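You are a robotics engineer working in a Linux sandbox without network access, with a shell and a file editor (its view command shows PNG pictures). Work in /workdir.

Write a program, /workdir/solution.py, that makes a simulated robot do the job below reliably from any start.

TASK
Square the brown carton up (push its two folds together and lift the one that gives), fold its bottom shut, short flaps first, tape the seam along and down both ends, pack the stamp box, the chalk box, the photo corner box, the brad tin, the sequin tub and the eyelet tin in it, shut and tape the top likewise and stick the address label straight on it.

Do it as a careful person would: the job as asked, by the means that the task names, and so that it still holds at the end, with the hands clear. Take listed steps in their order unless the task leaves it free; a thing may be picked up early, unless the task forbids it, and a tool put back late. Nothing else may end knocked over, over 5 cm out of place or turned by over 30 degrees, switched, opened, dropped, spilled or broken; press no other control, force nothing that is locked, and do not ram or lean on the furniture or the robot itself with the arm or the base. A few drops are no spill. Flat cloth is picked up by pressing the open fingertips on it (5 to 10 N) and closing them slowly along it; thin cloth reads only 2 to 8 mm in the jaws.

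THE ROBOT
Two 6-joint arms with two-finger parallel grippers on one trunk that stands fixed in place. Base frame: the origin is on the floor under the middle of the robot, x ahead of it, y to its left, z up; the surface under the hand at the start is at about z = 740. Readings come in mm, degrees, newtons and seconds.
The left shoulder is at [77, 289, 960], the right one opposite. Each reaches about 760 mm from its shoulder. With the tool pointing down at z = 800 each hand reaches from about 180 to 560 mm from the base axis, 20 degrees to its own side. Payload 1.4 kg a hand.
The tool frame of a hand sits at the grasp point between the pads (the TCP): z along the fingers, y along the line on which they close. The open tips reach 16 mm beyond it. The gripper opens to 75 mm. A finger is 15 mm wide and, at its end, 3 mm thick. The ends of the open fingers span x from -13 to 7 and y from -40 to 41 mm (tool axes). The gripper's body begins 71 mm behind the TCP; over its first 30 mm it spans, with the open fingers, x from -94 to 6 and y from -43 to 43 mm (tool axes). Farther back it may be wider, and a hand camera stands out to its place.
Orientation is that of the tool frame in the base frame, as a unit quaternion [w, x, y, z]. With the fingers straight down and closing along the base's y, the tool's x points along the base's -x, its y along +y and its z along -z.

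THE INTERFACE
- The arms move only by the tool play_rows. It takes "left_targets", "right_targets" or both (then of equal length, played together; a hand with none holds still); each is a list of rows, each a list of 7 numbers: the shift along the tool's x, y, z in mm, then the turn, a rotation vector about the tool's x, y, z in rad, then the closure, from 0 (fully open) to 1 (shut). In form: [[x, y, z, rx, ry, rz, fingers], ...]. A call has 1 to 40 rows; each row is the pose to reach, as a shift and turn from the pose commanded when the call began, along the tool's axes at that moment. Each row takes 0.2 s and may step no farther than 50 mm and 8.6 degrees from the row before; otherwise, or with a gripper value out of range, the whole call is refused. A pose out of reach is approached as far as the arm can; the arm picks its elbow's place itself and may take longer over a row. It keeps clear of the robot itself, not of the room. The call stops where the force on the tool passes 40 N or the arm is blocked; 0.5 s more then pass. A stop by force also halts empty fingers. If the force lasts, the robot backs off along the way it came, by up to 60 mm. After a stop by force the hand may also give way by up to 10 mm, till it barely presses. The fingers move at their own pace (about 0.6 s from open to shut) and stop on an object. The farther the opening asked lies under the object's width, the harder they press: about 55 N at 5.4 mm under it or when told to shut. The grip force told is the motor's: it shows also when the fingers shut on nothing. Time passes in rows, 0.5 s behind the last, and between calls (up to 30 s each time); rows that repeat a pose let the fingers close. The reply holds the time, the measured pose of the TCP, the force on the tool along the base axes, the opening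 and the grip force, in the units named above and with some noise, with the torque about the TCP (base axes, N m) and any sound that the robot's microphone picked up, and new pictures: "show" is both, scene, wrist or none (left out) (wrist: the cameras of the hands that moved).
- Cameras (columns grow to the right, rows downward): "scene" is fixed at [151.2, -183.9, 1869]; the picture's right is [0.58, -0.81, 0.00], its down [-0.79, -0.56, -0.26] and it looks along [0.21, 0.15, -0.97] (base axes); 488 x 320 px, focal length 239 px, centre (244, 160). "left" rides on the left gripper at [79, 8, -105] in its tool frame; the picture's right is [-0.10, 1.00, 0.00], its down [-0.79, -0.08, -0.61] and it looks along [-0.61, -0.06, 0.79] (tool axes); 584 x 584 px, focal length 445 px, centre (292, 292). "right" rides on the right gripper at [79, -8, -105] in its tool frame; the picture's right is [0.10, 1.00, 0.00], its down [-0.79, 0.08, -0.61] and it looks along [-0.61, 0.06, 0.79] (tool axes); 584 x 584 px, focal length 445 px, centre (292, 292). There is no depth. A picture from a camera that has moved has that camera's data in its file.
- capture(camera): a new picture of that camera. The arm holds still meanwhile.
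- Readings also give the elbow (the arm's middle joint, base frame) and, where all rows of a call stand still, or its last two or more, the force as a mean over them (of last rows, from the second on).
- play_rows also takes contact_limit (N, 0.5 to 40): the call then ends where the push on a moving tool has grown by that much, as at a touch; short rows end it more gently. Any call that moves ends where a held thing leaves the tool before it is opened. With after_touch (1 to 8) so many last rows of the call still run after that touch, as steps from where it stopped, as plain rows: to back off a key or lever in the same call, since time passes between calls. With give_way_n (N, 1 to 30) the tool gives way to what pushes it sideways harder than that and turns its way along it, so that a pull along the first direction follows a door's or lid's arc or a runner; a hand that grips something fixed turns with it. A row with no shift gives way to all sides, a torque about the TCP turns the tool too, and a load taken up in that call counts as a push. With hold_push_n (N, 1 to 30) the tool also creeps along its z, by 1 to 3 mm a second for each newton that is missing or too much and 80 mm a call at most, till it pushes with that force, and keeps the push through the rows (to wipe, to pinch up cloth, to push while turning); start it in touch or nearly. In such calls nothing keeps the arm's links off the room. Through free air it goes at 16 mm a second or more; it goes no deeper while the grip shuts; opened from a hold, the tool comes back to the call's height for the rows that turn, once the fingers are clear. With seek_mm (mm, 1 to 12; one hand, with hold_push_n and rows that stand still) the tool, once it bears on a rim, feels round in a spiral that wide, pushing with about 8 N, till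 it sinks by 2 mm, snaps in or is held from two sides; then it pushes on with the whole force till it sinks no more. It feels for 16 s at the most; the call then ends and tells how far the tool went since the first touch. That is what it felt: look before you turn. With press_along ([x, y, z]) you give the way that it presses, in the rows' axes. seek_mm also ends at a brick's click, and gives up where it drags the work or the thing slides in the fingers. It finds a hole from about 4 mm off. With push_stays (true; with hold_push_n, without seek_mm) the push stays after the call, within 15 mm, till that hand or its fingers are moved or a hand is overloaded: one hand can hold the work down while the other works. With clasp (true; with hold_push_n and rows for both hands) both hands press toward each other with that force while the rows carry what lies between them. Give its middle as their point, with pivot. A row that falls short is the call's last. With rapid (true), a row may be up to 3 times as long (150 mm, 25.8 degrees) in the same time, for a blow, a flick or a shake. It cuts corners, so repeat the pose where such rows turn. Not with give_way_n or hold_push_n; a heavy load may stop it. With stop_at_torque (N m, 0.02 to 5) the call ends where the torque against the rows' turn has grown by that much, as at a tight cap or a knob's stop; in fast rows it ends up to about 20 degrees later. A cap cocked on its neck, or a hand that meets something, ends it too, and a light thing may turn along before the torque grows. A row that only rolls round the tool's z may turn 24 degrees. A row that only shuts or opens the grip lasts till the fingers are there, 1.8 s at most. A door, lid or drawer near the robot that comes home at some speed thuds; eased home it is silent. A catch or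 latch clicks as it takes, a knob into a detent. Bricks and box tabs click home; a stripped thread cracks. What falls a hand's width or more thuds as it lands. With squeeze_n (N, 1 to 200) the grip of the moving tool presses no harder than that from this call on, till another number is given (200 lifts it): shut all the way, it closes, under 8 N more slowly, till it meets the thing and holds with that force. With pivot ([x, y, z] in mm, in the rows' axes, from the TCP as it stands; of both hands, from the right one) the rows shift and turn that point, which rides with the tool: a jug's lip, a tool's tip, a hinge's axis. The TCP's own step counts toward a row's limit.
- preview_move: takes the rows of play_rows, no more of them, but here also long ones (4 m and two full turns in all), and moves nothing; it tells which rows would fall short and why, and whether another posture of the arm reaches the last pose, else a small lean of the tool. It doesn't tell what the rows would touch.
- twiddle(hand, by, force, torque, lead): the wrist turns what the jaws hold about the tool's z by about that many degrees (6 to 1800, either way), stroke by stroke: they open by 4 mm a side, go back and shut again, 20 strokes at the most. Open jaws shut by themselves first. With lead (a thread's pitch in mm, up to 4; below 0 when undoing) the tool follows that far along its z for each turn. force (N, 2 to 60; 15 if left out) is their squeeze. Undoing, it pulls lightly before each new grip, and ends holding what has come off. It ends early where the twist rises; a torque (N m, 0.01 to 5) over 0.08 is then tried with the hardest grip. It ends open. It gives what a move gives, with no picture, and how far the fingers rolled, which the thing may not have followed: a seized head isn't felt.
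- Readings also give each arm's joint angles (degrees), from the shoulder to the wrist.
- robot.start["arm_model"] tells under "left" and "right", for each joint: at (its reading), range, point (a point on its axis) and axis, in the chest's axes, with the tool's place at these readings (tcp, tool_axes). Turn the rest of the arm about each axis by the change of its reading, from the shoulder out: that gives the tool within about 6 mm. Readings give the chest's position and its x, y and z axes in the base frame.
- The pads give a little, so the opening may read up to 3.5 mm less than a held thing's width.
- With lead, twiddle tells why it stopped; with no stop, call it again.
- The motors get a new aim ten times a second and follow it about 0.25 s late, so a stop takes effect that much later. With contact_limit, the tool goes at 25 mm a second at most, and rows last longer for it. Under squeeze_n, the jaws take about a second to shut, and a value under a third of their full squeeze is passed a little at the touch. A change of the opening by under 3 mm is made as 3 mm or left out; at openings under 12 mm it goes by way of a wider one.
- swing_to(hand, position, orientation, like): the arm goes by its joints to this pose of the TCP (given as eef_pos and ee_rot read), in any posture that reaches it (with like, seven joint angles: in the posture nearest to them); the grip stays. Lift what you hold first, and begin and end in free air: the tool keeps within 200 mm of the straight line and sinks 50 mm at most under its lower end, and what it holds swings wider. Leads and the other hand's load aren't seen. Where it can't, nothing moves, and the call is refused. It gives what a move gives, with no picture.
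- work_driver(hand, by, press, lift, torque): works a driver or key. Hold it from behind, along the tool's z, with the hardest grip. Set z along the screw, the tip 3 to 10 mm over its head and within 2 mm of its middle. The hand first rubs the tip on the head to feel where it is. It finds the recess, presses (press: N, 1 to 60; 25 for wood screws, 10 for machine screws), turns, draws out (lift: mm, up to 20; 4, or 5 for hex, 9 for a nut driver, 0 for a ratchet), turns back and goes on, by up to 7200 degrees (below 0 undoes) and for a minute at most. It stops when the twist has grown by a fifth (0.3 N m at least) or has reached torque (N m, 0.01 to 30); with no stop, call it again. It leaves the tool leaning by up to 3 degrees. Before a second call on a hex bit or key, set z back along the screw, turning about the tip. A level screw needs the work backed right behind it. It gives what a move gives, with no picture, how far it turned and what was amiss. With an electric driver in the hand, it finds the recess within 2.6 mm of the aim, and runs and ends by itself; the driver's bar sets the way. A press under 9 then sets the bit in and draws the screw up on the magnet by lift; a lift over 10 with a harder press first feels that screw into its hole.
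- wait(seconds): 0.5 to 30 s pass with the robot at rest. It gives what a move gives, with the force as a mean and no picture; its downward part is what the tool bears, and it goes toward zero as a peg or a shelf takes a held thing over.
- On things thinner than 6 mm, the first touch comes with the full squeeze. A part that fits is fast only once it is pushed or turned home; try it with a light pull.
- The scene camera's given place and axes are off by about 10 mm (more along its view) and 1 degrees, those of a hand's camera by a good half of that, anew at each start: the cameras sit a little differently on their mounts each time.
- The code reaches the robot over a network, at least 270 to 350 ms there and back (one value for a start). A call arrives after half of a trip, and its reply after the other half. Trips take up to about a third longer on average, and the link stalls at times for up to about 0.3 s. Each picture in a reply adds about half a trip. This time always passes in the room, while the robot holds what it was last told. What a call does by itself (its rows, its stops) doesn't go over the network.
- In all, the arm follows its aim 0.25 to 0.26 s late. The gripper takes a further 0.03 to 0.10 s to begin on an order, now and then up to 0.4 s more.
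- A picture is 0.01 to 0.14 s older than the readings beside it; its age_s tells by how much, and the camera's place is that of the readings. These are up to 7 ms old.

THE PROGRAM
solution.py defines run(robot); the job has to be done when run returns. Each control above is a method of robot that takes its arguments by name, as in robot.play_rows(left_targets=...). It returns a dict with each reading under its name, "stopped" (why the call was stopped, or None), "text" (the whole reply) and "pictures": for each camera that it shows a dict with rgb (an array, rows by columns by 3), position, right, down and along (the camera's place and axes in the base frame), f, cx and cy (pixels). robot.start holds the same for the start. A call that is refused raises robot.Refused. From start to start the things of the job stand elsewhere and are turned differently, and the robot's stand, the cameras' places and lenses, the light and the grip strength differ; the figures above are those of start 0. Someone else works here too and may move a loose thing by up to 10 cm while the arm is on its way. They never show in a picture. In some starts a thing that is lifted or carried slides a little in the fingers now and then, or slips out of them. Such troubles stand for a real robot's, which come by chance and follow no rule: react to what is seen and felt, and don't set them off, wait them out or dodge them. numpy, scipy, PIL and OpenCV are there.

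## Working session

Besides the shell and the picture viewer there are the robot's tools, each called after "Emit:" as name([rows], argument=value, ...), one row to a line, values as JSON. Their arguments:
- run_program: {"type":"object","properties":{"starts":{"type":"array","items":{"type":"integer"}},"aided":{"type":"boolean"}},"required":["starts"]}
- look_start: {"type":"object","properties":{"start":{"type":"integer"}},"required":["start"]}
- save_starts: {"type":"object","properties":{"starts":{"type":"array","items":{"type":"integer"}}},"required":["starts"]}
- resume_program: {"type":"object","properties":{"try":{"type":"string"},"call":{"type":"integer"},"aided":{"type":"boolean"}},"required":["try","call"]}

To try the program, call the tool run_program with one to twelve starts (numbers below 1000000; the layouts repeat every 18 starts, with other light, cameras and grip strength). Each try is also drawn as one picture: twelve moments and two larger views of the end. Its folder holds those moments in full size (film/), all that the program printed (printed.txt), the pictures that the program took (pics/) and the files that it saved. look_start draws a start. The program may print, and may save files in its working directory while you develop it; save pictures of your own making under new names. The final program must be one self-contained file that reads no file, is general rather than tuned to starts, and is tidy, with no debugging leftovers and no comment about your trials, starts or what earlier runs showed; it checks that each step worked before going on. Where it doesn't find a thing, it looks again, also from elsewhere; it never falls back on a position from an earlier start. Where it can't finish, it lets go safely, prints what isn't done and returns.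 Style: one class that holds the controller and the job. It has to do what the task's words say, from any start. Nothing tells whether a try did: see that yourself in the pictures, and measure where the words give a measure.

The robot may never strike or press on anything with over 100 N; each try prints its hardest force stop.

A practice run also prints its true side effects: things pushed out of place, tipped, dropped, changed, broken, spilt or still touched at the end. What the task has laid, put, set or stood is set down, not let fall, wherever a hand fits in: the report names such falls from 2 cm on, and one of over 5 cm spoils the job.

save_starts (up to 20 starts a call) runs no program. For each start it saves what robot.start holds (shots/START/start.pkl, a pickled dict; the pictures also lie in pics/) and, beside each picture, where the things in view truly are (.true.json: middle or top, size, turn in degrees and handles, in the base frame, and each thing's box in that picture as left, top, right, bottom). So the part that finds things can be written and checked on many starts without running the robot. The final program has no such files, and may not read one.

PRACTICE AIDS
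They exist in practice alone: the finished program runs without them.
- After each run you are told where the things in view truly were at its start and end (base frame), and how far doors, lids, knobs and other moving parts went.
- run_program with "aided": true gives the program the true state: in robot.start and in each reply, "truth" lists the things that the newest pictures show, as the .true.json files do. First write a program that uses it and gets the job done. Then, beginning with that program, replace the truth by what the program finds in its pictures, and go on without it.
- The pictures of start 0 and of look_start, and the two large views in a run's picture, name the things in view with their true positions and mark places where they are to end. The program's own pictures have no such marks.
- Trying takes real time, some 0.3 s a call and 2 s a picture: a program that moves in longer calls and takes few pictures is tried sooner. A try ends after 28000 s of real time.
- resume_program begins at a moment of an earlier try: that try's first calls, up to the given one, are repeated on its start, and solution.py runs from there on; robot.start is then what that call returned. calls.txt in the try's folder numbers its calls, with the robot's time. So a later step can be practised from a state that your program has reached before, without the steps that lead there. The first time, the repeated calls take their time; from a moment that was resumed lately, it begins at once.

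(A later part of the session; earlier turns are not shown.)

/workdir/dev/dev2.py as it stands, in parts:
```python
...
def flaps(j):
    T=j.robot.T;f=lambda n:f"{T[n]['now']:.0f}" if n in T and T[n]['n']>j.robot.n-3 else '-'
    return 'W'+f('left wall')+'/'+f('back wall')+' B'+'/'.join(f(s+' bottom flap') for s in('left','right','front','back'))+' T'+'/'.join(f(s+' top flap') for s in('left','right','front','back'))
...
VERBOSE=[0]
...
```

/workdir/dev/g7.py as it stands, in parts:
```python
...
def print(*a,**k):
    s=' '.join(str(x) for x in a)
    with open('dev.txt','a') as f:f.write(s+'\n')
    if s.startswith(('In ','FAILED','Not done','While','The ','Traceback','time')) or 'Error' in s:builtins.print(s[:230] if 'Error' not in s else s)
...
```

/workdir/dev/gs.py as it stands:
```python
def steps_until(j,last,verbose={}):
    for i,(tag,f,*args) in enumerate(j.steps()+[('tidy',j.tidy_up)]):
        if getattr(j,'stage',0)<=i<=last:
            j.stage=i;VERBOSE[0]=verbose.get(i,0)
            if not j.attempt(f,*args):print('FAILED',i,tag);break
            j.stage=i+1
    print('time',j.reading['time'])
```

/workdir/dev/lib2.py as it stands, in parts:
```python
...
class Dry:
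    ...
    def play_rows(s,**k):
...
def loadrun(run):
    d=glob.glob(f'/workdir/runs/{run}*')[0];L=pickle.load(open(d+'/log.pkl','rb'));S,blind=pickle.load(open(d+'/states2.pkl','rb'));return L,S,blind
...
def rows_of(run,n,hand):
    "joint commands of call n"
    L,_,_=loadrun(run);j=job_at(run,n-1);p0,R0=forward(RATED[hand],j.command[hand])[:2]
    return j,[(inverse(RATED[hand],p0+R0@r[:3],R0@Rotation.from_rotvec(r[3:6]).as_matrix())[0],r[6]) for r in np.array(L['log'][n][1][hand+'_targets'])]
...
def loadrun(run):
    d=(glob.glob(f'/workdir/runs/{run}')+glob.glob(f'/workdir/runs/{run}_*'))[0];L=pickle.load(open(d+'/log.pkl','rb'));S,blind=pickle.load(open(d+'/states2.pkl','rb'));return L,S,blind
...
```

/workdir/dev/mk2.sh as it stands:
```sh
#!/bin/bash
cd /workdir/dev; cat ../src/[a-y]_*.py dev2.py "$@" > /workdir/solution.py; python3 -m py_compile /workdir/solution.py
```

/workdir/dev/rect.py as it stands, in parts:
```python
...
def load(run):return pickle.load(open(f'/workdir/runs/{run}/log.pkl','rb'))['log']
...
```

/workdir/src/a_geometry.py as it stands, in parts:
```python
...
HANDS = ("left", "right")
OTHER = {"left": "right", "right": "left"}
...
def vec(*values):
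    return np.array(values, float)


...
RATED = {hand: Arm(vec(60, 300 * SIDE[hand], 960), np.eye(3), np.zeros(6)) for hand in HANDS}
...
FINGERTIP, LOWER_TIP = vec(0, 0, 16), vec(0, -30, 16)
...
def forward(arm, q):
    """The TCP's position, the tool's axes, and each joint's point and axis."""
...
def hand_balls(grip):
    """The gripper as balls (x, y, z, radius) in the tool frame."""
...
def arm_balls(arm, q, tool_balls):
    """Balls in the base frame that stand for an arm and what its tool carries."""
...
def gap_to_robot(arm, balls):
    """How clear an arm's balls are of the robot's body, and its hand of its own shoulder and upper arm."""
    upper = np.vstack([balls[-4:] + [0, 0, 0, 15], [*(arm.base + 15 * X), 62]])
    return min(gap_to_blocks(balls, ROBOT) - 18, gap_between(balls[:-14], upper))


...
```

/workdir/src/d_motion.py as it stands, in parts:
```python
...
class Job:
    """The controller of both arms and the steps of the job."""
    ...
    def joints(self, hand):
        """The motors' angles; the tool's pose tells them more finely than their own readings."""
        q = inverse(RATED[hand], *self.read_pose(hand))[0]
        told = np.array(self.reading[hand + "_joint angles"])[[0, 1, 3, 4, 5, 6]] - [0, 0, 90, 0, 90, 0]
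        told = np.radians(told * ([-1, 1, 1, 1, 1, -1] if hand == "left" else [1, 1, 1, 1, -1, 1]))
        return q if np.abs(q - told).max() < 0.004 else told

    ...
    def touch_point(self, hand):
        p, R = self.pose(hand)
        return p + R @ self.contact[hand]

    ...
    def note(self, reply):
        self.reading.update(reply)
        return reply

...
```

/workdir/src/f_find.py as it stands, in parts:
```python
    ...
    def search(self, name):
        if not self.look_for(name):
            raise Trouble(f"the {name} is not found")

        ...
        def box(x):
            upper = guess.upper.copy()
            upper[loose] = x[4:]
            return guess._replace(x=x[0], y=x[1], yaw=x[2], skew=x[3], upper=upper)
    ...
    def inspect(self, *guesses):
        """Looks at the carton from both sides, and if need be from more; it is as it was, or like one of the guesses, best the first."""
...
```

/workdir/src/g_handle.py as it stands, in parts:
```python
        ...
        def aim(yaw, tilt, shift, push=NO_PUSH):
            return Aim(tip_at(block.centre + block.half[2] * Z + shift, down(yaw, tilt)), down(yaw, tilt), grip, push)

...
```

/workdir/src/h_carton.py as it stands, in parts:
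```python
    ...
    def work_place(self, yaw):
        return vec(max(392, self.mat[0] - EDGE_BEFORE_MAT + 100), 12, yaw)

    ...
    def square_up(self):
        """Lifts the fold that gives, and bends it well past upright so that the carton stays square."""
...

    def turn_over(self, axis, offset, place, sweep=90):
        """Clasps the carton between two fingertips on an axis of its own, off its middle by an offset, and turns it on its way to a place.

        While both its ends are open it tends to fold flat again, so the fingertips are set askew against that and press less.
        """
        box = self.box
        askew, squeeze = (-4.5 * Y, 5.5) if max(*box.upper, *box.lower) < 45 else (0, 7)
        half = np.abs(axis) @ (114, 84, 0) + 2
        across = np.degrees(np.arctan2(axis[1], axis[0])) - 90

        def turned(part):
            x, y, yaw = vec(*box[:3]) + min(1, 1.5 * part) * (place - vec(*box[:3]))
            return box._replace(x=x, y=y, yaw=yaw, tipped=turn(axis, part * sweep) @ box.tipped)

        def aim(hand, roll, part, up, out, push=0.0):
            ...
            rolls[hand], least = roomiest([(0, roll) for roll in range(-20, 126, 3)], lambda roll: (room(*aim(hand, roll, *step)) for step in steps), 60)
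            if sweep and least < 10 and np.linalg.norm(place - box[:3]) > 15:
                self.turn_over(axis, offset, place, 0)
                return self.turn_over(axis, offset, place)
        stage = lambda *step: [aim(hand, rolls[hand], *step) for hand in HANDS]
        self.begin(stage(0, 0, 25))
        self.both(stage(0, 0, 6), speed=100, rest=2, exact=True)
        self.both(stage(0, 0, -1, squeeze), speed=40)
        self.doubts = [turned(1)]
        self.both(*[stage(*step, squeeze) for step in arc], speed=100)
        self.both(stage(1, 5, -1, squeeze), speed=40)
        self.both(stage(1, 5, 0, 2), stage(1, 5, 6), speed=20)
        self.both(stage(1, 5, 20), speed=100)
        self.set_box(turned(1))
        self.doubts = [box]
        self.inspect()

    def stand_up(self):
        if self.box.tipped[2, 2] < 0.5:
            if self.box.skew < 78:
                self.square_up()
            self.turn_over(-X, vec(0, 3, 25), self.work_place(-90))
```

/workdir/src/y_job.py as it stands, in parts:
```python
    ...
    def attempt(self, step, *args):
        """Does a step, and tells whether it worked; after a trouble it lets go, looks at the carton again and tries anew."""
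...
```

```bash
cd /workdir/dev; cat > g8.py <<'E'
_both=Job.both
def both(j,*st,**k):
    if len(st)==7:
        for s in st:_both(j,s,**k)
    else:_both(j,*st,**k)
Job.both=both
Job.inspect=lambda j,*g:None
def experiment(j):
    VERBOSE[0]=1
    j.stand_up()
E
./mk2.sh gs.py g7.py g8.py; sed -n 163,170p ../runs/123_start3/calls.txt | cut -c1-100
```

```text
163 414.7 s swing_to
164 415.7 s swing_to
165 420.7 s play_rows
166 424.8 s play_rows
167 426.4 s play_rows
168 427.8 s play_rows
169 434.0 s play_rows
170 435.2 s play_rows
```

Emit:
resume_program(try="123_start3", call=164, aided=true)

```text
start 3: the program ran to its end; ended at 447 s after 14 calls; force stops 0; side effects: none; picture: runs/124_start3/film.png
truly, at the start (base frame, mm): brown carton middle [294.0, 114.0, 743.0], turned -80.0 degrees; stamp box middle [389.0, -346.0, 755.0], turned -177.0 degrees; brown carton inside top [250.0, 106.0, 825.0], turned -80.0 degrees; chalk box middle [588.0, -211.0, 751.0], turned -75.0 degrees; photo corner box middle [292.0, -281.0, 757.0], turned -161.0 degrees; brad tin middle [242.0, -440.0, 752.0], turned 110.0 degrees; sequin tub middle [332.0, -457.0, 759.0], turned 123.0 degrees; eyelet tin middle [638.0, 382.0, 755.0], turned 112.0 degrees; address label middle [489.0, -401.0, 815.0], turned -88.0 degrees; brown carton back wall middle [321.0, -44.0, 753.0], turned to 178.0 degrees (shut 90.0, open 0.0); brown carton back bottom flap middle [231.0, -59.0, 753.0], turned to 0.0 degrees (shut 90.0, open 0.0); brown carton front bottom flap middle [204.0, 98.0, 743.0], turned to 0.0 degrees (shut 90.0, open 0.0); brown carton left wall middle [289.0, 144.0, 750.0], turned to 2.0 degrees (shut 90.0, open 0.0); brown carton left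 bottom flap middle [203.0, 129.0, 750.0], turned to 0.0 degrees (shut 90.0, open 0.0); brown carton right wall middle [327.0, -74.0, 746.0], turned to 2.0 degrees (shut 90.0, open 0.0); brown carton back top flap middle [411.0, -28.0, 753.0], turned to 0.0 degrees (shut 90.0, open 0.0)
truly, at the end (base frame, mm): brown carton middle [301.0, 13.0, 873.0], turned -86.0 degrees; brown carton inside top [383.0, 19.0, 918.0], turned -86.0 degrees; chalk box middle [624.0, -272.0, 751.0], turned 150.0 degrees; photo corner box middle [292.0, -281.0, 757.0], turned -161.0 degrees; brad tin middle [242.0, -440.0, 752.0], turned 110.0 degrees; sequin tub middle [332.0, -457.0, 759.0], turned 123.0 degrees; eyelet tin middle [638.0, 382.0, 755.0], turned 112.0 degrees; brown carton right wall middle [391.0, -99.0, 873.0], turned to 85.4 degrees (shut 90.0, open 0.0); brown carton left wall middle [375.0, 125.0, 873.0], turned to 85.4 degrees (shut 90.0, open 0.0); brown carton left bottom flap middle [375.0, 125.0, 960.0], turned to 0.0 degrees (shut 90.0, open 0.0); brown carton right bottom flap middle [391.0, -98.0, 960.0], turned to 0.0 degrees (shut 90.0, open 0.0); brown carton right top flap middle [391.0, -98.0, 786.0], turned to 0.0 degrees (shut 90.0, open 0.0); brown carton left top flap middle [375.0, 124.0, 786.0], turned to 1.2 degrees (shut 90.0, open 0.0); brown carton back wall middle [465.0, 13.0, 873.0], turned to 94.6 degrees (shut 90.0, open 0.0); brown carton back bottom flap middle [465.0, 13.0, 964.0], turned to 0.0 degrees (shut 90.0, open 0.0); brown carton front bottom flap middle [302.0, 13.0, 964.0], turned to 0.9 degrees (shut 90.0, open 0.0)
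truly, parts that move: brown carton back wall turns from 90 (shut) to 0 (open) degrees: 178 at the start, 45 to 178 on the way, 94.6 at the end; brown carton back bottom flap turns from 90 (shut) to 0 (open) degrees: 0 at the start, 0 to 0 on the way, 0 at the end; brown carton front bottom flap turns from 90 (shut) to 0 (open) degrees: 0 at the start, 0 to 1.1 on the way, 0.9 at the end; brown carton left wall turns from 90 (shut) to 0 (open) degrees: 2 at the start, 2 to 135 on the way, 85.4 at the end; brown carton left bottom flap turns from 90 (shut) to 0 (open) degrees: 0 at the start, 0 to 0 on the way, 0 at the end; brown carton right wall turns from 90 (shut) to 0 (open) degrees: 2 at the start, 2 to 135 on the way, 85.4 at the end; brown carton back top flap turns from 90 (shut) to 0 (open) degrees: 0 at the start, 0 to 0 on the way, 0 at the end; brown carton left top flap turns from 90 (shut) to 0 (open) degrees: 0 at the start, 0 to 2.6 on the way, 1.2 at the end
```

```bash
cd /workdir; cut -c1-220 runs/124_start3/dev.txt
```

```text
state 1.0 /workdir/runs/123_start3/states2.pkl
  [1] l[381 155 823] e[-2 1 -0] F[2 2 7] W88/92
  [2] r[ 375 -130 831] e[-3 -2 -2] F[ 0 -0 4] W88/92
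  [3] l[388 134 828] e[ 6 -1 4] F[-2 3 6] r[ 384 -106 838] e[5 3 6] F[-2 -4 5] W88/92
  [4] l[386 126 827] e[ 4 -2 4] F[-4 10 5] r[383 -98 840] e[5 4 8] F[ -5 -10  6] W89/91
  [5] l[384 126 849] e[ 2 -2 1] F[-1 5 -7] r[383 -98 862] e[4 4 4] F[ 0 -5 -7] W89/91
  [6] l[378 125 886] e[-1 -3 -0] F[-2 4 -6] r[384 -99 896] e[6 3 1] F[-0 -3 -7] W89/91 [369.0, 13.0, 790.0] -89.0 21
  [7] l[374 126 914] e[-3 -2 -2] F[-8 5 -3] r[390 -98 928] e[10 4 4] F[-6 -6 -2] W87/93 [341.0, 14.0, 827.0] -87.0 38
  [8] l[373 125 933] e[-4 -2 -2] F[-9 4 -4] r[392 -99 941] e[9 4 0] F[-8 -5 -3] W87/93 [322.0, 13.0, 856.0] -86.0 51
  [9] l[375 125 940] e[-3 -2 -3] F[-10  5 -3] r[ 396 -100 942] e[10 3 -5] F[-9 -5 -3] W87/93 [309.0, 13.0, 877.0] -86.0 64
  [10] l[381 125 935] e[-3 -2 -3] F[-11  4 -4] r[402 -99 933] e[ 9 4 -7] F[-11 -4 -4] W87/93 [302.0, 14.0, 889.0] -86.0 77
  [11] l[386 125 904] e[-4 -2 -5] F[-13  5 -3] r[409 -99 899] e[ 10  4 -10] F[-12 -5 -2] W85/95 [303.0, 13.0, 874.0] -86.0 88
  [12] l[387 125 898] e[-4 -2 -4] F[0 4 3] r[408 -99 894] e[ 8 4 -8] F[ 4 -4 4] W86/94 [302.0, 13.0, 874.0] -86.0 90
  [13] l[388 133 898] e[-3 -1 -4] F[-3 -1 1] r[ 405 -105 893] e[ 5 5 -9] F[2 2 2] W85/95 [301.0, 13.0, 873.0] -86.0 90
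  [14] l[388 149 897] e[-3 1 -5] F[-6 -1 2] r[ 405 -122 891] e[ 6  2 -11] F[4 1 1] W85/95 [301.0, 13.0, 873.0] -86.0 90
```

```bash
cd /workdir/dev; cat > g8.py <<'E'
def experiment(j):
    L=pickle.load(open('/workdir/runs/123_start3/log.pkl','rb'))
    j.note(j.robot.play_rows(**L['log'][169][1]));print('In ',j.reading['left_eef_pos'],j.reading['right_eef_pos'])
E
./mk2.sh gs.py g7.py g8.py
```

```text
(no output)
```

Emit:
resume_program(try="123_start3", call=168)

```text
start 3: the program ran to its end; ended at 434 s after 1 calls; force stops 0; side effects: none; picture: runs/125_start3/film.png
truly, at the start (base frame, mm): brown carton middle [294.0, 114.0, 743.0], turned -80.0 degrees; stamp box middle [389.0, -346.0, 755.0], turned -177.0 degrees; brown carton inside top [250.0, 106.0, 825.0], turned -80.0 degrees; chalk box middle [588.0, -211.0, 751.0], turned -75.0 degrees; photo corner box middle [292.0, -281.0, 757.0], turned -161.0 degrees; brad tin middle [242.0, -440.0, 752.0], turned 110.0 degrees; sequin tub middle [332.0, -457.0, 759.0], turned 123.0 degrees; eyelet tin middle [638.0, 382.0, 755.0], turned 112.0 degrees; address label middle [489.0, -401.0, 815.0], turned -88.0 degrees; brown carton back wall middle [321.0, -44.0, 753.0], turned to 178.0 degrees (shut 90.0, open 0.0); brown carton back bottom flap middle [231.0, -59.0, 753.0], turned to 0.0 degrees (shut 90.0, open 0.0); brown carton front bottom flap middle [204.0, 98.0, 743.0], turned to 0.0 degrees (shut 90.0, open 0.0); brown carton left wall middle [289.0, 144.0, 750.0], turned to 2.0 degrees (shut 90.0, open 0.0); brown carton left bottom flap middle [203.0, 129.0, 750.0], turned to 0.0 degrees (shut 90.0, open 0.0); brown carton right wall middle [327.0, -74.0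, 746.0], turned to 2.0 degrees (shut 90.0, open 0.0); brown carton back top flap middle [411.0, -28.0, 753.0], turned to 0.0 degrees (shut 90.0, open 0.0)
truly, at the end (base frame, mm): brown carton middle [409.0, 62.0, 743.0], turned -89.0 degrees; stamp box middle [389.0, -346.0, 755.0], turned -177.0 degrees; photo corner box middle [292.0, -281.0, 757.0], turned -161.0 degrees; brad tin middle [242.0, -440.0, 752.0], turned 110.0 degrees; sequin tub middle [332.0, -457.0, 759.0], turned 123.0 degrees; eyelet tin middle [638.0, 382.0, 755.0], turned 112.0 degrees; address label middle [489.0, -401.0, 815.0], turned -88.0 degrees; brown carton back wall middle [409.0, 26.0, 903.0], turned to 102.9 degrees (shut 90.0, open 0.0); brown carton right wall middle [411.0, -68.0, 823.0], turned to 77.1 degrees (shut 90.0, open 0.0); brown carton left wall middle [407.0, 156.0, 824.0], turned to 77.1 degrees (shut 90.0, open 0.0); brown carton back bottom flap middle [318.0, 25.0, 903.0], turned to 0.0 degrees (shut 90.0, open 0.0); brown carton left bottom flap middle [320.0, 154.0, 824.0], turned to 0.0 degrees (shut 90.0, open 0.0); brown carton right top flap middle [498.0, -66.0, 823.0], turned to 0.0 degrees (shut 90.0, open 0.0); brown carton right bottom flap middle [323.0, -69.0, 823.0], turned to 0.0 degrees (shut 90.0, open 0.0); brown carton back top flap middle [501.0, 28.0, 903.0], turned to 0.0 degrees (shut 90.0, open 0.0); brown carton left top flap middle [495.0, 156.0, 823.0], turned to 1.2 degrees (shut 90.0, open 0.0)
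truly, parts that move: brown carton back wall turns from 90 (shut) to 0 (open) degrees: 178 at the start, 90.9 to 178 on the way, 102.9 at the end; brown carton back bottom flap turns from 90 (shut) to 0 (open) degrees: 0 at the start, 0 to 0 on the way, 0 at the end; brown carton front bottom flap turns from 90 (shut) to 0 (open) degrees: 0 at the start, 0 to 1 on the way, 1 at the end; brown carton left wall turns from 90 (shut) to 0 (open) degrees: 2 at the start, 2 to 89.1 on the way, 77.1 at the end; brown carton left bottom flap turns from 90 (shut) to 0 (open) degrees: 0 at the start, 0 to 0 on the way, 0 at the end; brown carton right wall turns from 90 (shut) to 0 (open) degrees: 2 at the start, 2 to 89.1 on the way, 77.1 at the end; brown carton back top flap turns from 90 (shut) to 0 (open) degrees: 0 at the start, 0 to 0 on the way, 0 at the end; brown carton right bottom flap turns from 90 (shut) to 0 (open) degrees: 0.1 at the start, 0 to 0.1 on the way, 0 at the end
In  [397.6, 118.3, 927.2] [412.4, -92.6, 924.2]
```

View /workdir/runs/125_start3/film.png

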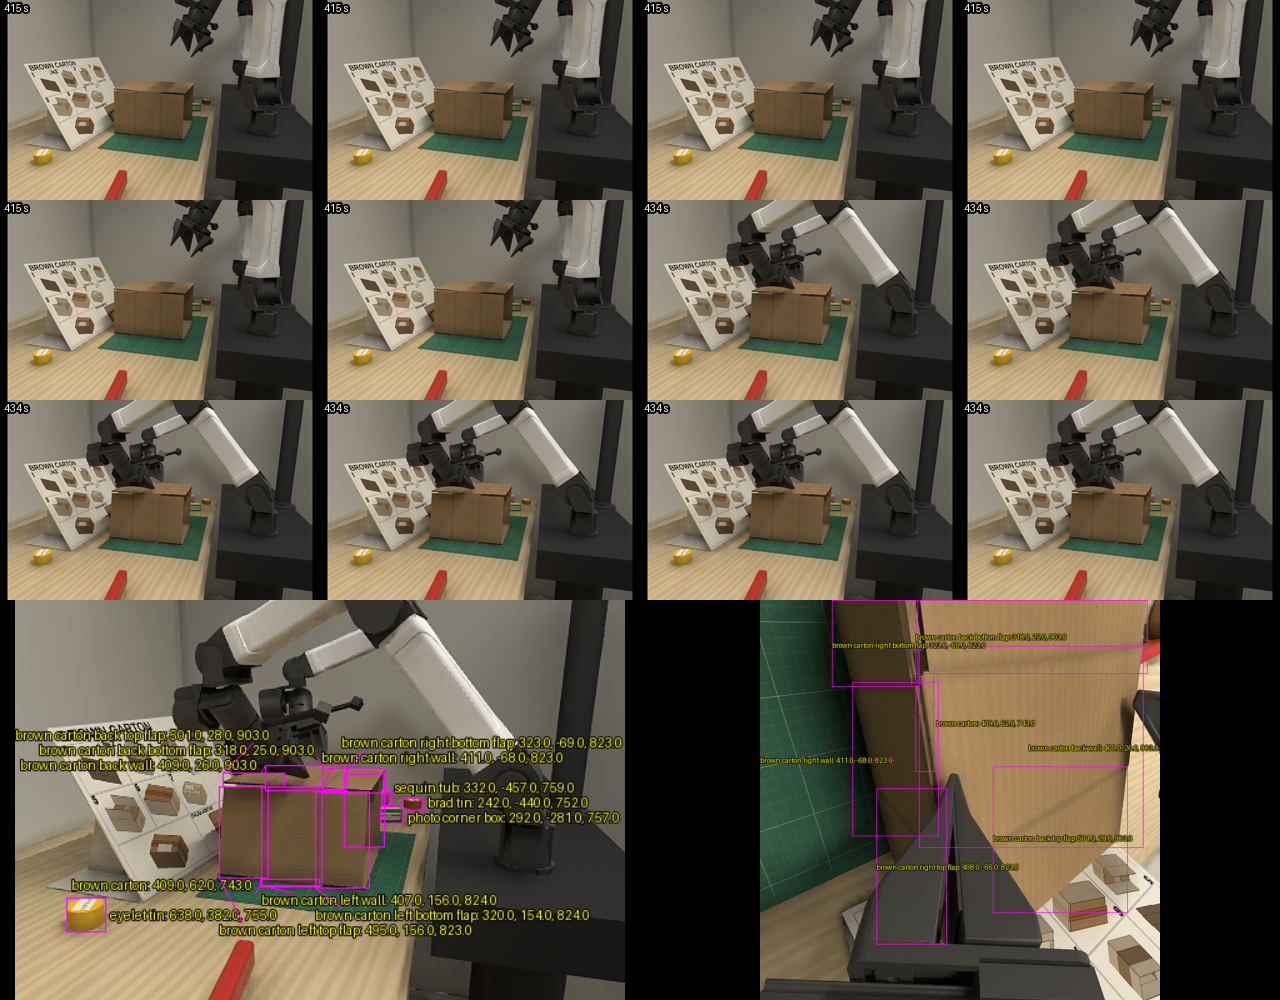

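```bash
cd /workdir/dev; cat > g8.py <<'E'
def experiment(j):
    L=pickle.load(open('/workdir/runs/123_start3/log.pkl','rb'));k=L['log'][169][1]
    r=j.note(j.robot.play_rows(**{a:b[:10] for a,b in k.items()},show='both'));t=j.robot.T['carton']
    builtins.print('In ',*[(j.touch_point(h).round(),r[h+'_wrist_force']) for h in HANDS],flaps(j),t['centre'],t['yaw'],t['tilt'])
E
./mk2.sh gs.py g7.py g8.py
```

```text
(no output)
```

Emit:
resume_program(try="123_start3", call=168, aided=true)

```text
start 3: the program ran to its end; ended at 431 s after 1 calls; force stops 0; side effects: none; picture: runs/126_start3/film.png
truly, at the start (base frame, mm): brown carton middle [294.0, 114.0, 743.0], turned -80.0 degrees; stamp box middle [389.0, -346.0, 755.0], turned -177.0 degrees; brown carton inside top [250.0, 106.0, 825.0], turned -80.0 degrees; chalk box middle [588.0, -211.0, 751.0], turned -75.0 degrees; photo corner box middle [292.0, -281.0, 757.0], turned -161.0 degrees; brad tin middle [242.0, -440.0, 752.0], turned 110.0 degrees; sequin tub middle [332.0, -457.0, 759.0], turned 123.0 degrees; eyelet tin middle [638.0, 382.0, 755.0], turned 112.0 degrees; address label middle [489.0, -401.0, 815.0], turned -88.0 degrees; brown carton back wall middle [321.0, -44.0, 753.0], turned to 178.0 degrees (shut 90.0, open 0.0); brown carton back bottom flap middle [231.0, -59.0, 753.0], turned to 0.0 degrees (shut 90.0, open 0.0); brown carton front bottom flap middle [204.0, 98.0, 743.0], turned to 0.0 degrees (shut 90.0, open 0.0); brown carton left wall middle [289.0, 144.0, 750.0], turned to 2.0 degrees (shut 90.0, open 0.0); brown carton left bottom flap middle [203.0, 129.0, 750.0], turned to 0.0 degrees (shut 90.0, open 0.0); brown carton right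 wall middle [327.0, -74.0, 746.0], turned to 2.0 degrees (shut 90.0, open 0.0); brown carton back top flap middle [411.0, -28.0, 753.0], turned to 0.0 degrees (shut 90.0, open 0.0)
truly, at the end (base frame, mm): brown carton middle [409.0, 61.0, 743.0], turned -89.0 degrees; photo corner box middle [292.0, -281.0, 757.0], turned -161.0 degrees; brad tin middle [242.0, -440.0, 752.0], turned 110.0 degrees; sequin tub middle [332.0, -457.0, 759.0], turned 123.0 degrees; eyelet tin middle [638.0, 382.0, 755.0], turned 112.0 degrees; brown carton back wall middle [410.0, 25.0, 903.0], turned to 103.2 degrees (shut 90.0, open 0.0); brown carton back bottom flap middle [318.0, 23.0, 903.0], turned to 0.0 degrees (shut 90.0, open 0.0); brown carton left wall middle [407.0, 155.0, 824.0], turned to 76.8 degrees (shut 90.0, open 0.0); brown carton left bottom flap middle [320.0, 153.0, 824.0], turned to 0.0 degrees (shut 90.0, open 0.0); brown carton right wall middle [411.0, -69.0, 823.0], turned to 76.8 degrees (shut 90.0, open 0.0); brown carton right bottom flap middle [324.0, -71.0, 822.0], turned to 0.0 degrees (shut 90.0, open 0.0); brown carton back top flap middle [501.0, 27.0, 903.0], turned to 0.0 degrees (shut 90.0, open 0.0); brown carton left top flap middle [494.0, 156.0, 823.0], turned to 1.2 degrees (shut 90.0, open 0.0); brown carton right top flap middle [499.0, -67.0, 822.0], turned to 0.0 degrees (shut 90.0, open 0.0); brown carton front bottom flap middle [318.0, 59.0, 744.0], turned to 0.8 degrees (shut 90.0, open 0.0); brown carton front top flap middle [500.0, 63.0, 743.0], turned to 0.3 degrees (shut 90.0, open 0.0)
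truly, parts that move: brown carton back wall turns from 90 (shut) to 0 (open) degrees: 178 at the start, 90.9 to 178 on the way, 103.2 at the end; brown carton back bottom flap turns from 90 (shut) to 0 (open) degrees: 0 at the start, 0 to 0 on the way, 0 at the end; brown carton front bottom flap turns from 90 (shut) to 0 (open) degrees: 0 at the start, 0 to 1 on the way, 0.8 at the end; brown carton left wall turns from 90 (shut) to 0 (open) degrees: 2 at the start, 2 to 89.1 on the way, 76.8 at the end; brown carton left bottom flap turns from 90 (shut) to 0 (open) degrees: 0 at the start, 0 to 0 on the way, 0 at the end; brown carton right wall turns from 90 (shut) to 0 (open) degrees: 2 at the start, 2 to 89.1 on the way, 76.8 at the end; brown carton back top flap turns from 90 (shut) to 0 (open) degrees: 0 at the start, 0 to 0 on the way, 0 at the end; brown carton right bottom flap turns from 90 (shut) to 0 (open) degrees: 0.1 at the start, 0 to 0.1 on the way, 0 at the end
In  (array([378., 107., 933.]), [-6.2, 0.2, -0.9]) (array([386., -79., 944.]), [-6.2, -0.4, -2.1]) W77/103 B0/0/1/0 T1/0/0/0 [409.0, 61.0, 743.0] -89.0 0
```

```bash
cd /workdir/dev; cat > g8.py <<'E'
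import inspect as _i,textwrap
def trial(j,ask,sq):
    src=open('/workdir/src/h_carton.py').read();src=src[src.index('    def turn_over'):src.index('        self.doubts = [turned(1)]')]
    src=src.replace('(-4.5 * Y, 5.5)',f'({-ask} * Y, {sq})')+'''        self.both(*[stage(*step, squeeze) for step in arc[:4]], speed=100, show='scene')
        T=self.robot.T;t=T['carton'];builtins.print('In ',ASK,rolls,*[(self.touch_point(h).round(),round(self.reading[h+'_wrist_force'][1])) for h in HANDS],flaps(self).split()[0],t['yaw'],t['tilt'])
        self.both(*[stage(*step, squeeze) for step in arc[2::-1]],stage(0,0,-1,squeeze), speed=100)
        self.both(stage(0, 0, 0, 2), stage(0, 0, 6), speed=20)
        self.both(stage(0, 0, 20), speed=100)
        self.inspect();builtins.print('In  after',self.box.skew)
'''
    g=globals();g['ASK']=(ask,sq);exec(textwrap.dedent(src),g);g['turn_over'](j,-X,vec(0,3,25),j.work_place(-90))
def experiment(j):
    for a in ((9,5.5),(13,5.5),(17,5.5),(9,8),(13,8),(6,5.5)):
        if j.box.skew<80:j.square_up()
        trial(j,*a)
E
./mk2.sh gs.py g7.py g8.py
```

```text
(no output)
```

Emit:
resume_program(try="123_start3", call=164, aided=true)

```text
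start 3: the program ran to its end; ended at 592 s after 59 calls; force stops 0; side effects: swap carton right is still touched; swap carton back is still touched; swap carton left top is still touched; picture: runs/127_start3/film.png
truly, at the start (base frame, mm): brown carton middle [294.0, 114.0, 743.0], turned -80.0 degrees; stamp box middle [389.0, -346.0, 755.0], turned -177.0 degrees; brown carton inside top [250.0, 106.0, 825.0], turned -80.0 degrees; chalk box middle [588.0, -211.0, 751.0], turned -75.0 degrees; photo corner box middle [292.0, -281.0, 757.0], turned -161.0 degrees; brad tin middle [242.0, -440.0, 752.0], turned 110.0 degrees; sequin tub middle [332.0, -457.0, 759.0], turned 123.0 degrees; eyelet tin middle [638.0, 382.0, 755.0], turned 112.0 degrees; address label middle [489.0, -401.0, 815.0], turned -88.0 degrees; brown carton back wall middle [321.0, -44.0, 753.0], turned to 178.0 degrees (shut 90.0, open 0.0); brown carton back bottom flap middle [231.0, -59.0, 753.0], turned to 0.0 degrees (shut 90.0, open 0.0); brown carton front bottom flap middle [204.0, 98.0, 743.0], turned to 0.0 degrees (shut 90.0, open 0.0); brown carton left wall middle [289.0, 144.0, 750.0], turned to 2.0 degrees (shut 90.0, open 0.0); brown carton left bottom flap middle [203.0, 129.0, 750.0], turned to 0.0 degrees (shut 90.0, open 0.0); brown carton right wall middle [327.0, -74.0, 746.0], turned to 2.0 degrees (shut 90.0, open 0.0); brown carton back top flap middle [411.0, -28.0, 753.0], turned to 0.0 degrees (shut 90.0, open 0.0)
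truly, at the end (base frame, mm): brown carton middle [434.0, -24.0, 744.0], turned -103.0 degrees; brown carton inside top [390.0, -14.0, 825.0], turned -103.0 degrees; chalk box middle [624.0, -272.0, 751.0], turned 150.0 degrees; photo corner box middle [292.0, -281.0, 757.0], turned -161.0 degrees; brad tin middle [242.0, -440.0, 752.0], turned 110.0 degrees; sequin tub middle [332.0, -457.0, 759.0], turned 123.0 degrees; eyelet tin middle [638.0, 382.0, 755.0], turned 112.0 degrees; address label middle [489.0, -401.0, 815.0], turned -88.0 degrees; brown carton left wall middle [465.0, 118.0, 818.0], turned to 114.3 degrees (shut 90.0, open 0.0); brown carton left bottom flap middle [380.0, 137.0, 817.0], turned to 0.0 degrees (shut 90.0, open 0.0); brown carton right wall middle [417.0, -100.0, 819.0], turned to 114.3 degrees (shut 90.0, open 0.0); brown carton back wall middle [448.0, 41.0, 893.0], turned to 65.7 degrees (shut 90.0, open 0.0); brown carton left top flap middle [550.0, 96.0, 820.0], turned to 4.6 degrees (shut 90.0, open 0.0); brown carton right bottom flap middle [332.0, -81.0, 818.0], turned to 1.2 degrees (shut 90.0, open 0.0); brown carton back bottom flap middle [358.0, 61.0, 893.0], turned to -0.6 degrees (shut 90.0, open 0.0); brown carton right top flap middle [502.0, -119.0, 820.0], turned to 0.0 degrees (shut 90.0, open 0.0)
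truly, parts that move: brown carton back wall turns from 90 (shut) to 0 (open) degrees: 178 at the start, 45 to 178 on the way, 65.7 at the end; brown carton back bottom flap turns from 90 (shut) to 0 (open) degrees: 0 at the start, -0.6 to 0 on the way, -0.6 at the end; brown carton front bottom flap turns from 90 (shut) to 0 (open) degrees: 0 at the start, 0 to 1 on the way, 0.6 at the end; brown carton left wall turns from 90 (shut) to 0 (open) degrees: 2 at the start, 2 to 135 on the way, 114.3 at the end; brown carton left bottom flap turns from 90 (shut) to 0 (open) degrees: 0 at the start, 0 to 0 on the way, 0 at the end; brown carton right wall turns from 90 (shut) to 0 (open) degrees: 2 at the start, 2 to 135 on the way, 114.3 at the end; brown carton back top flap turns from 90 (shut) to 0 (open) degrees: 0 at the start, 0 to 0.1 on the way, 0.1 at the end; brown carton right bottom flap turns from 90 (shut) to 0 (open) degrees: 0.1 at the start, 0 to 4.6 on the way, 1.2 at the end
In  (9, 5.5) {'left': 25, 'right': 25} (array([370., 107., 944.]), 0) (array([385., -80., 959.]), 0) W88/92 -91.0 0
In  after 70.89968336858766
In  (13, 5.5) {'left': 28, 'right': 25} (array([370., 106., 938.]), -1) (array([395., -81., 958.]), -1) W91/89 -84.0 0
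In  after 83.20020333779155
In  (17, 5.5) {'left': 28, 'right': 25} (array([375.,  95., 938.]), 0) (array([398., -94., 963.]), -3) W91/89 -94.0 0
In  after 55.90305738152697
Traceback (most recent call last):
  File "solution.py", line 2187, in run
  File "solution.py", line 2286, in experiment
  File "solution.py", line 1502, in square_up
  File "solution.py", line 766, in go
  File "solution.py", li
```

```bash
cd /workdir/dev; cat > g8.py <<'E'
def experiment(j):
    L=pickle.load(open('/workdir/runs/123_start3/log.pkl','rb'));k=L['log'][169][1]
    r=j.note(j.robot.play_rows(**{a:b[:5] for a,b in k.items()},show='both'));t=j.robot.T['carton']
    builtins.print('In ',*[(j.touch_point(h).round(),r[h+'_wrist_force']) for h in HANDS],flaps(j),t['centre'],t['yaw'],t['tilt'])
E
./mk2.sh gs.py g7.py g8.py; cat > q1.py <<'E'
exec(open('lib2.py').read())
for h in HANDS:
    j,rows=rows_of('123_start3',169,h);print(h,np.degrees(j.joints(h)),np.degrees(j.command[h]-j.joints(h)))
    for q,g in [(j.command[h],0)]+rows[:9]:
        p,R=forward(j.arm[h],q)[:2];print('  ',p+R@FINGERTIP,np.degrees(q))
E
python3 q1.py
```

```text
left [-16.6  22.7  72.3 -73.4 -20.  -10.4] [-1.8  0.7 -1.6 -1.8 -2.9 -1.9]
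   [387.5 103.4 844.5] [-18.4  23.5  70.7 -75.1 -22.9 -12.2]
   [385.1 104.3 858.1] [-18.4  16.6  70.7 -67.1 -23.  -12.2]
   [384.4 104.7 870.5] [-18.4  11.6  70.5 -61.8 -23.  -12.2]
   [380.6 104.  881.7] [-17.3   5.5  68.  -50.1 -26.  -13. ]
   [379.5 104.3 891.6] [-16.9   0.9  65.  -39.4 -26.6 -13.7]
   [378.4 104.5 901.6] [-16.6  -2.4  61.5 -29.6 -27.2 -14.4]
   [377.2 104.8 911.5] [-16.3  -4.6  57.8 -20.5 -27.9 -15. ]
   [376.8 105.  919.3] [-15.9  -5.4  53.9 -12.8 -28.7 -15.6]
   [376.4 105.2 927.1] [-15.5  -5.6  49.9  -5.5 -29.4 -16.1]
   [375.1 105.6 924.1] [-15.1  -3.5  45.8   1.4 -30.2 -16.5]
right [ 24.1  15.6  71.3 -66.3  14.2   8.4] [ 1.7  1.1 -1.6 -2.7  2.6  2. ]
   [386.2 -74.3 858. ] [ 25.7  16.7  69.7 -69.   16.8  10.4]
   [384.1 -75.5 872.7] [ 25.7  10.3  69.3 -61.4  16.8  10.4]
   [383.4 -76.  885.1] [ 25.7   5.8  68.7 -56.2  16.9  10.4]
   [381.  -75.5 895.6] [ 24.2   1.2  65.6 -45.6  20.5  11.4]
   [381.  -76.  905.2] [ 23.4  -2.1  62.2 -35.9  21.9  12.3]
   [380.9 -76.6 914.7] [ 22.7  -4.2  58.4 -27.1  23.2  13.1]
   [380.9 -77.1 924.2] [ 22.   -5.4  54.3 -18.8  24.6  13.9]
   [381.5 -77.5 931.4] [ 21.3  -5.5  50.3 -11.8  25.9  14.5]
   [381.4 -78.2 927. ] [20.6 -3.2 46.2 -5.1 27.3 15. ]
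   [382.1 -78.6 933.7] [19.9 -2.3 41.9  1.4 28.6 15.4]
```

Emit:
resume_program(try="123_start3", call=168, aided=true)

```text
start 3: the program ran to its end; ended at 430 s after 1 calls; force stops 0; side effects: swap carton right is still touched; swap carton left is still touched; picture: runs/128_start3/film.png
truly, at the start (base frame, mm): brown carton middle [294.0, 114.0, 743.0], turned -80.0 degrees; stamp box middle [389.0, -346.0, 755.0], turned -177.0 degrees; brown carton inside top [250.0, 106.0, 825.0], turned -80.0 degrees; chalk box middle [588.0, -211.0, 751.0], turned -75.0 degrees; photo corner box middle [292.0, -281.0, 757.0], turned -161.0 degrees; brad tin middle [242.0, -440.0, 752.0], turned 110.0 degrees; sequin tub middle [332.0, -457.0, 759.0], turned 123.0 degrees; eyelet tin middle [638.0, 382.0, 755.0], turned 112.0 degrees; address label middle [489.0, -401.0, 815.0], turned -88.0 degrees; brown carton back wall middle [321.0, -44.0, 753.0], turned to 178.0 degrees (shut 90.0, open 0.0); brown carton back bottom flap middle [231.0, -59.0, 753.0], turned to 0.0 degrees (shut 90.0, open 0.0); brown carton front bottom flap middle [204.0, 98.0, 743.0], turned to 0.0 degrees (shut 90.0, open 0.0); brown carton left wall middle [289.0, 144.0, 750.0], turned to 2.0 degrees (shut 90.0, open 0.0); brown carton left bottom flap middle [203.0, 129.0, 750.0], turned to 0.0 degrees (shut 90.0, open 0.0); brown carton right wall middle [327.0, -74.0, 746.0], turned to 2.0 degrees (shut 90.0, open 0.0); brown carton back top flap middle [411.0, -28.0, 753.0], turned to 0.0 degrees (shut 90.0, open 0.0)
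truly, at the end (base frame, mm): brown carton middle [403.0, 53.0, 772.0], turned -89.0 degrees; brown carton inside top [358.0, 74.0, 851.0], turned -89.0 degrees; photo corner box middle [292.0, -281.0, 757.0], turned -161.0 degrees; brad tin middle [242.0, -440.0, 752.0], turned 110.0 degrees; sequin tub middle [332.0, -457.0, 759.0], turned 123.0 degrees; eyelet tin middle [638.0, 382.0, 755.0], turned 112.0 degrees; brown carton right wall middle [406.0, -80.0, 878.0], turned to 55.8 degrees (shut 90.0, open 0.0); brown carton right bottom flap middle [318.0, -82.0, 877.0], turned to 0.1 degrees (shut 90.0, open 0.0); brown carton left wall middle [402.0, 136.0, 821.0], turned to 55.8 degrees (shut 90.0, open 0.0); brown carton left bottom flap middle [314.0, 134.0, 821.0], turned to 0.0 degrees (shut 90.0, open 0.0); brown carton back wall middle [404.0, 2.0, 927.0], turned to 124.2 degrees (shut 90.0, open 0.0); brown carton back bottom flap middle [313.0, 1.0, 927.0], turned to 0.0 degrees (shut 90.0, open 0.0); brown carton right top flap middle [493.0, -78.0, 877.0], turned to 0.0 degrees (shut 90.0, open 0.0); brown carton left top flap middle [489.0, 137.0, 821.0], turned to 1.2 degrees (shut 90.0, open 0.0); brown carton front bottom flap middle [312.0, 52.0, 773.0], turned to 1.0 degrees (shut 90.0, open 0.0); brown carton back top flap middle [495.0, 4.0, 927.0], turned to 0.0 degrees (shut 90.0, open 0.0)
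truly, parts that move: brown carton back wall turns from 90 (shut) to 0 (open) degrees: 178 at the start, 90.9 to 178 on the way, 124.2 at the end; brown carton back bottom flap turns from 90 (shut) to 0 (open) degrees: 0 at the start, 0 to 0 on the way, 0 at the end; brown carton front bottom flap turns from 90 (shut) to 0 (open) degrees: 0 at the start, 0 to 1 on the way, 1 at the end; brown carton left wall turns from 90 (shut) to 0 (open) degrees: 2 at the start, 2 to 89.1 on the way, 55.8 at the end; brown carton left bottom flap turns from 90 (shut) to 0 (open) degrees: 0 at the start, 0 to 0 on the way, 0 at the end; brown carton right wall turns from 90 (shut) to 0 (open) degrees: 2 at the start, 2 to 89.1 on the way, 55.8 at the end; brown carton back top flap turns from 90 (shut) to 0 (open) degrees: 0 at the start, 0 to 0 on the way, 0 at the end; brown carton right bottom flap turns from 90 (shut) to 0 (open) degrees: 0.1 at the start, 0.1 to 0.1 on the way, 0.1 at the end
In  (array([385., 115., 895.]), [-1.1, 1.4, -3.7]) (array([390., -90., 904.]), [0.0, -1.1, -6.0]) W58/122 B0/0/1/0 T1/0/0/0 [408.0, 46.0, 774.0] -88.0 17
```

```bash
cd /workdir/dev; cat > g8.py <<'E'
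import textwrap
def trial(j,ask,sq,speed=100):
    src=open('/workdir/src/h_carton.py').read();src=src[src.index('    def turn_over'):src.index('        self.doubts = [turned(1)]')]
    src=src.replace('(-4.5 * Y, 5.5)',f'({-ask} * Y, {sq})')+f'''        self.both(*[stage(*step, squeeze) for step in arc[:4]], speed={speed}, show='scene')
        T=self.robot.T;t=T['carton'];builtins.print('In ',ASK,*[(self.touch_point(h).round(),round(self.reading[h+'_wrist_force'][1])) for h in HANDS],flaps(self).split()[0],t['yaw'],t['tilt'])
        if t['tilt']>10:
            for s in arc[2::-1]:self.both(stage(*s, squeeze), speed=60)
            self.both(stage(0,0,-1,squeeze), speed=50)
            self.both(stage(0, 0, 0, 2), stage(0, 0, 6), speed=20)
            self.both(stage(0, 0, 20), speed=100)
        else:self.both(stage(.5,60,20))
        self.inspect();builtins.print('In  after',round(self.box.skew))
'''
    g=globals();g['ASK']=(ask,sq,speed);exec(textwrap.dedent(src),g);g['turn_over'](j,-X,vec(0,3,25),j.work_place(-90))
def experiment(j):
    for a in ((4.5,8),(4.5,10),(2,10),(8,10),(4.5,5.5,40),(0,8),(8,8),(4.5,12)):
        if j.box.skew<80:j.attempt(j.square_up)
        trial(j,*a)
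E
./mk2.sh gs.py g7.py g8.py
```

```text
(no output)
```

Emit:
resume_program(try="123_start3", call=164, aided=true)

```text
start 3: the program ran to its end; ended at 644 s after 77 calls; force stops 0; side effects: none; picture: runs/129_start3/film.png
truly, at the start (base frame, mm): brown carton middle [294.0, 114.0, 743.0], turned -80.0 degrees; stamp box middle [389.0, -346.0, 755.0], turned -177.0 degrees; brown carton inside top [250.0, 106.0, 825.0], turned -80.0 degrees; chalk box middle [588.0, -211.0, 751.0], turned -75.0 degrees; photo corner box middle [292.0, -281.0, 757.0], turned -161.0 degrees; brad tin middle [242.0, -440.0, 752.0], turned 110.0 degrees; sequin tub middle [332.0, -457.0, 759.0], turned 123.0 degrees; eyelet tin middle [638.0, 382.0, 755.0], turned 112.0 degrees; address label middle [489.0, -401.0, 815.0], turned -88.0 degrees; brown carton back wall middle [321.0, -44.0, 753.0], turned to 178.0 degrees (shut 90.0, open 0.0); brown carton back bottom flap middle [231.0, -59.0, 753.0], turned to 0.0 degrees (shut 90.0, open 0.0); brown carton front bottom flap middle [204.0, 98.0, 743.0], turned to 0.0 degrees (shut 90.0, open 0.0); brown carton left wall middle [289.0, 144.0, 750.0], turned to 2.0 degrees (shut 90.0, open 0.0); brown carton left bottom flap middle [203.0, 129.0, 750.0], turned to 0.0 degrees (shut 90.0, open 0.0); brown carton right wall middle [327.0, -74.0, 746.0], turned to 2.0 degrees (shut 90.0, open 0.0); brown carton back top flap middle [411.0, -28.0, 753.0], turned to 0.0 degrees (shut 90.0, open 0.0)
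truly, at the end (base frame, mm): brown carton middle [454.0, 125.0, 890.0], turned -94.0 degrees; stamp box middle [389.0, -346.0, 755.0], turned -177.0 degrees; chalk box middle [624.0, -272.0, 751.0], turned 150.0 degrees; photo corner box middle [292.0, -281.0, 757.0], turned -161.0 degrees; brad tin middle [242.0, -440.0, 752.0], turned 110.0 degrees; sequin tub middle [332.0, -457.0, 759.0], turned 123.0 degrees; eyelet tin middle [638.0, 382.0, 755.0], turned 112.0 degrees; address label middle [489.0, -401.0, 815.0], turned -88.0 degrees; brown carton front top flap middle [363.0, 132.0, 889.0], turned to 1.2 degrees (shut 90.0, open 0.0); brown carton left top flap middle [372.0, 207.0, 816.0], turned to 0.7 degrees (shut 90.0, open 0.0); brown carton front bottom flap middle [545.0, 119.0, 890.0], turned to 0.7 degrees (shut 90.0, open 0.0); brown carton left wall middle [459.0, 201.0, 816.0], turned to 63.6 degrees (shut 90.0, open 0.0); brown carton right top flap middle [356.0, -15.0, 818.0], turned to 0.4 degrees (shut 90.0, open 0.0); brown carton right wall middle [443.0, -21.0, 818.0], turned to 63.6 degrees (shut 90.0, open 0.0); brown carton left bottom flap middle [546.0, 195.0, 816.0], turned to 0.4 degrees (shut 90.0, open 0.0); brown carton right bottom flap middle [531.0, -27.0, 817.0], turned to 1.3 degrees (shut 90.0, open 0.0)
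truly, parts that move: brown carton back wall turns from 90 (shut) to 0 (open) degrees: 178 at the start, 76.7 to 178 on the way, 116.4 at the end; brown carton back bottom flap turns from 90 (shut) to 0 (open) degrees: 0 at the start, 0 to 0.9 on the way, 0.9 at the end; brown carton front bottom flap turns from 90 (shut) to 0 (open) degrees: 0 at the start, 0 to 1 on the way, 0.7 at the end; brown carton left wall turns from 90 (shut) to 0 (open) degrees: 2 at the start, 2 to 114.5 on the way, 63.6 at the end; brown carton left bottom flap turns from 90 (shut) to 0 (open) degrees: 0 at the start, 0 to 0.4 on the way, 0.4 at the end; brown carton right wall turns from 90 (shut) to 0 (open) degrees: 2 at the start, 2 to 114.5 on the way, 63.6 at the end; brown carton back top flap turns from 90 (shut) to 0 (open) degrees: 0 at the start, 0 to 1.6 on the way, 1.1 at the end; brown carton right bottom flap turns from 90 (shut) to 0 (open) degrees: 0.1 at the start, 0.1 to 1.3 on the way, 1.3 at the end
In  (4.5, 8, 100) (array([375., 125., 935.]), 6) (array([383., -99., 951.]), -7) W90/90 -90.0 59
In  after 88
In  (2, 10, 100) (array([407., 124., 934.]), 8) (array([409., -97., 930.]), -10) W96/90 -91.0 131
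In  after 98
In  (8, 10, 100) (array([407., 124., 938.]), 9) (array([410., -95., 924.]), -9) W103/77 -93.0 132
Traceback (most recent call last):
  File "solution.py", line 2187, in run
  File "solution.py", line 2290, in experiment
  File "solution.py", line 2286, in trial
  File "<string>", line 41, in turn_over
  File "solution.py", lin
```

```bash
cd /workdir/dev; grep -H "TEXT.*out of reach\|^In " ../runs/123_start{1,9,10,11,12,14,15}/dev.txt | cut -c8-210; cat > sc6.py <<'E'
exec(open('lib2.py').read())
for d in sys.argv[1:]:
  L,_,_=loadrun(d)
  for n,l in enumerate(L['log']):
    m=re.search(r"(left|right) hand out of reach.*?row (\d+) \(row \d+: (.*?); short by",l[2].get('text',''))
    if not m:continue
    h,row=m[1],int(m[2]);j,rows=rows_of(d,n,h);o=OTHER[h]
    qo=rows_of(d,n,o)[1][row-1][0] if o+'_targets' in l[1] else j.command[o]
    b=arm_balls(RATED[o],qo,hand_balls(j.aim[o].grip));print(d,n,h,len(rows),m[3][:40],'other push',j.aim[o].push,j.held[h].name)
    for k in range(max(0,row-2),min(row+1,len(rows))):
        a=arm_balls(RATED[h],rows[k][0],hand_balls(rows[k][1]));D=cdist(a[:,:3],b[:,:3])-a[:,3:]-b[:,3]
        print('  ',k+1,'*' if k+1==row else ' ',[(int(D[:,c].argmin()),c,round(D[:,c].min())) for c in np.argsort(D.min(0))[:2].tolist()],round(gap_to_robot(RATED[h],a)),np.degrees(rows[k][0]).round())
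E
OMP_NUM_THREADS=1 python3 sc6.py 123_start3 123_start10 123_start12
```

```text
/123_start1/dev.txt:In tape_seam, the tape has a gap.
/123_start10/dev.txt:  TEXT 601 left hand out of reach, approached as far as the arm can: row 3 (row 3: the arm would meet the other arm; short by 16.0 mm and 5.0 degrees)
/123_start10/dev.txt:In tape_seam, a move was stopped (a pose was out of reach).
/123_start12/dev.txt:In tape_seam, the tape does not run out along the seam.
/123_start12/dev.txt:In pack, the chalk box is caught on its way down.
/123_start12/dev.txt:  TEXT 474 right hand out of reach, approached as far as the arm can: row 2 (row 2: the arm would meet the other arm; short by 6.0 mm and 0.0 degrees)
/123_start12/dev.txt:In pack, a move was stopped (a pose was out of reach).
/123_start12/dev.txt:  TEXT 488 right hand out of reach, approached as far as the arm can: row 3 (row 3: the arm would meet the other arm; short by 4.0 mm and 0.0 degrees)
/123_start12/dev.txt:In pack, a move was stopped (a pose was out of reach).
/123_start12/dev.txt:In tape_seam, the left hand finds no way to [ 265.  -55. 1012.].
/123_start14/dev.txt:In clear_away, the photo corner box is not between the fingers.
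/123_start14/dev.txt:In clear_away, the fingers do not get round the photo corner box.
/123_start15/dev.txt:In stand_up, the carton is not as it should be.
123_start3 693 left 40 the arm would meet the other arm other push [ -0.   0. -17.] gun
   33   [(0, 46, 44), (0, 47, 45)] 70 [-66. -29.  54. -34.   2.   4.]
   34 * [(0, 47, 37), (0, 48, 45)] 80 [-63. -27.  58. -45.   4.   4.]
   35   [(0, 48, 40), (0, 47, 42)] 90 [-61. -24.  63. -55.   6.   5.]
123_start10 601 left 9 the arm would meet the other arm other push [ -0.   0. -17.] gun
   2   [(0, 47, 41), (0, 48, 44)] 54 [-69. -12.  53. -64.  16.   7.]
   3 * [(0, 47, 29), (0, 48, 32)] 53 [-69.  -8.  53. -66.  11.  10.]
   4   [(0, 48, 21), (0, 47, 30)] 59 [-68.  -6.  52. -61.   9.   7.]
123_start12 474 right 9 the arm would meet the other arm other push [0. 0. 0.] chalk box
   1   [(52, 7, 22), (52, 8, 38)] 99 [ 46.  38. -17.  58.  24. -71.]
   2 * [(52, 7, 16), (52, 8, 31)] 99 [ 46.  37. -14.  55.  24. -70.]
   3   [(52, 7, 11), (52, 8, 26)] 99 [ 47.  37. -12.  53.  23. -69.]
123_start12 488 right 9 the arm would meet the other arm other push [0. 0. 0.] chalk box
   2   [(51, 7, 13), (51, 8, 30)] 97 [ 45.  39. -17.  59.  29. -74.]
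   3 * [(51, 7, 8), (51, 8, 25)] 97 [ 46.  39. -15.  57.  30. -74.]
   4   [(51, 7, 12), (51, 8, 29)] 97 [ 45.  39. -13.  54.  30. -74.]
```

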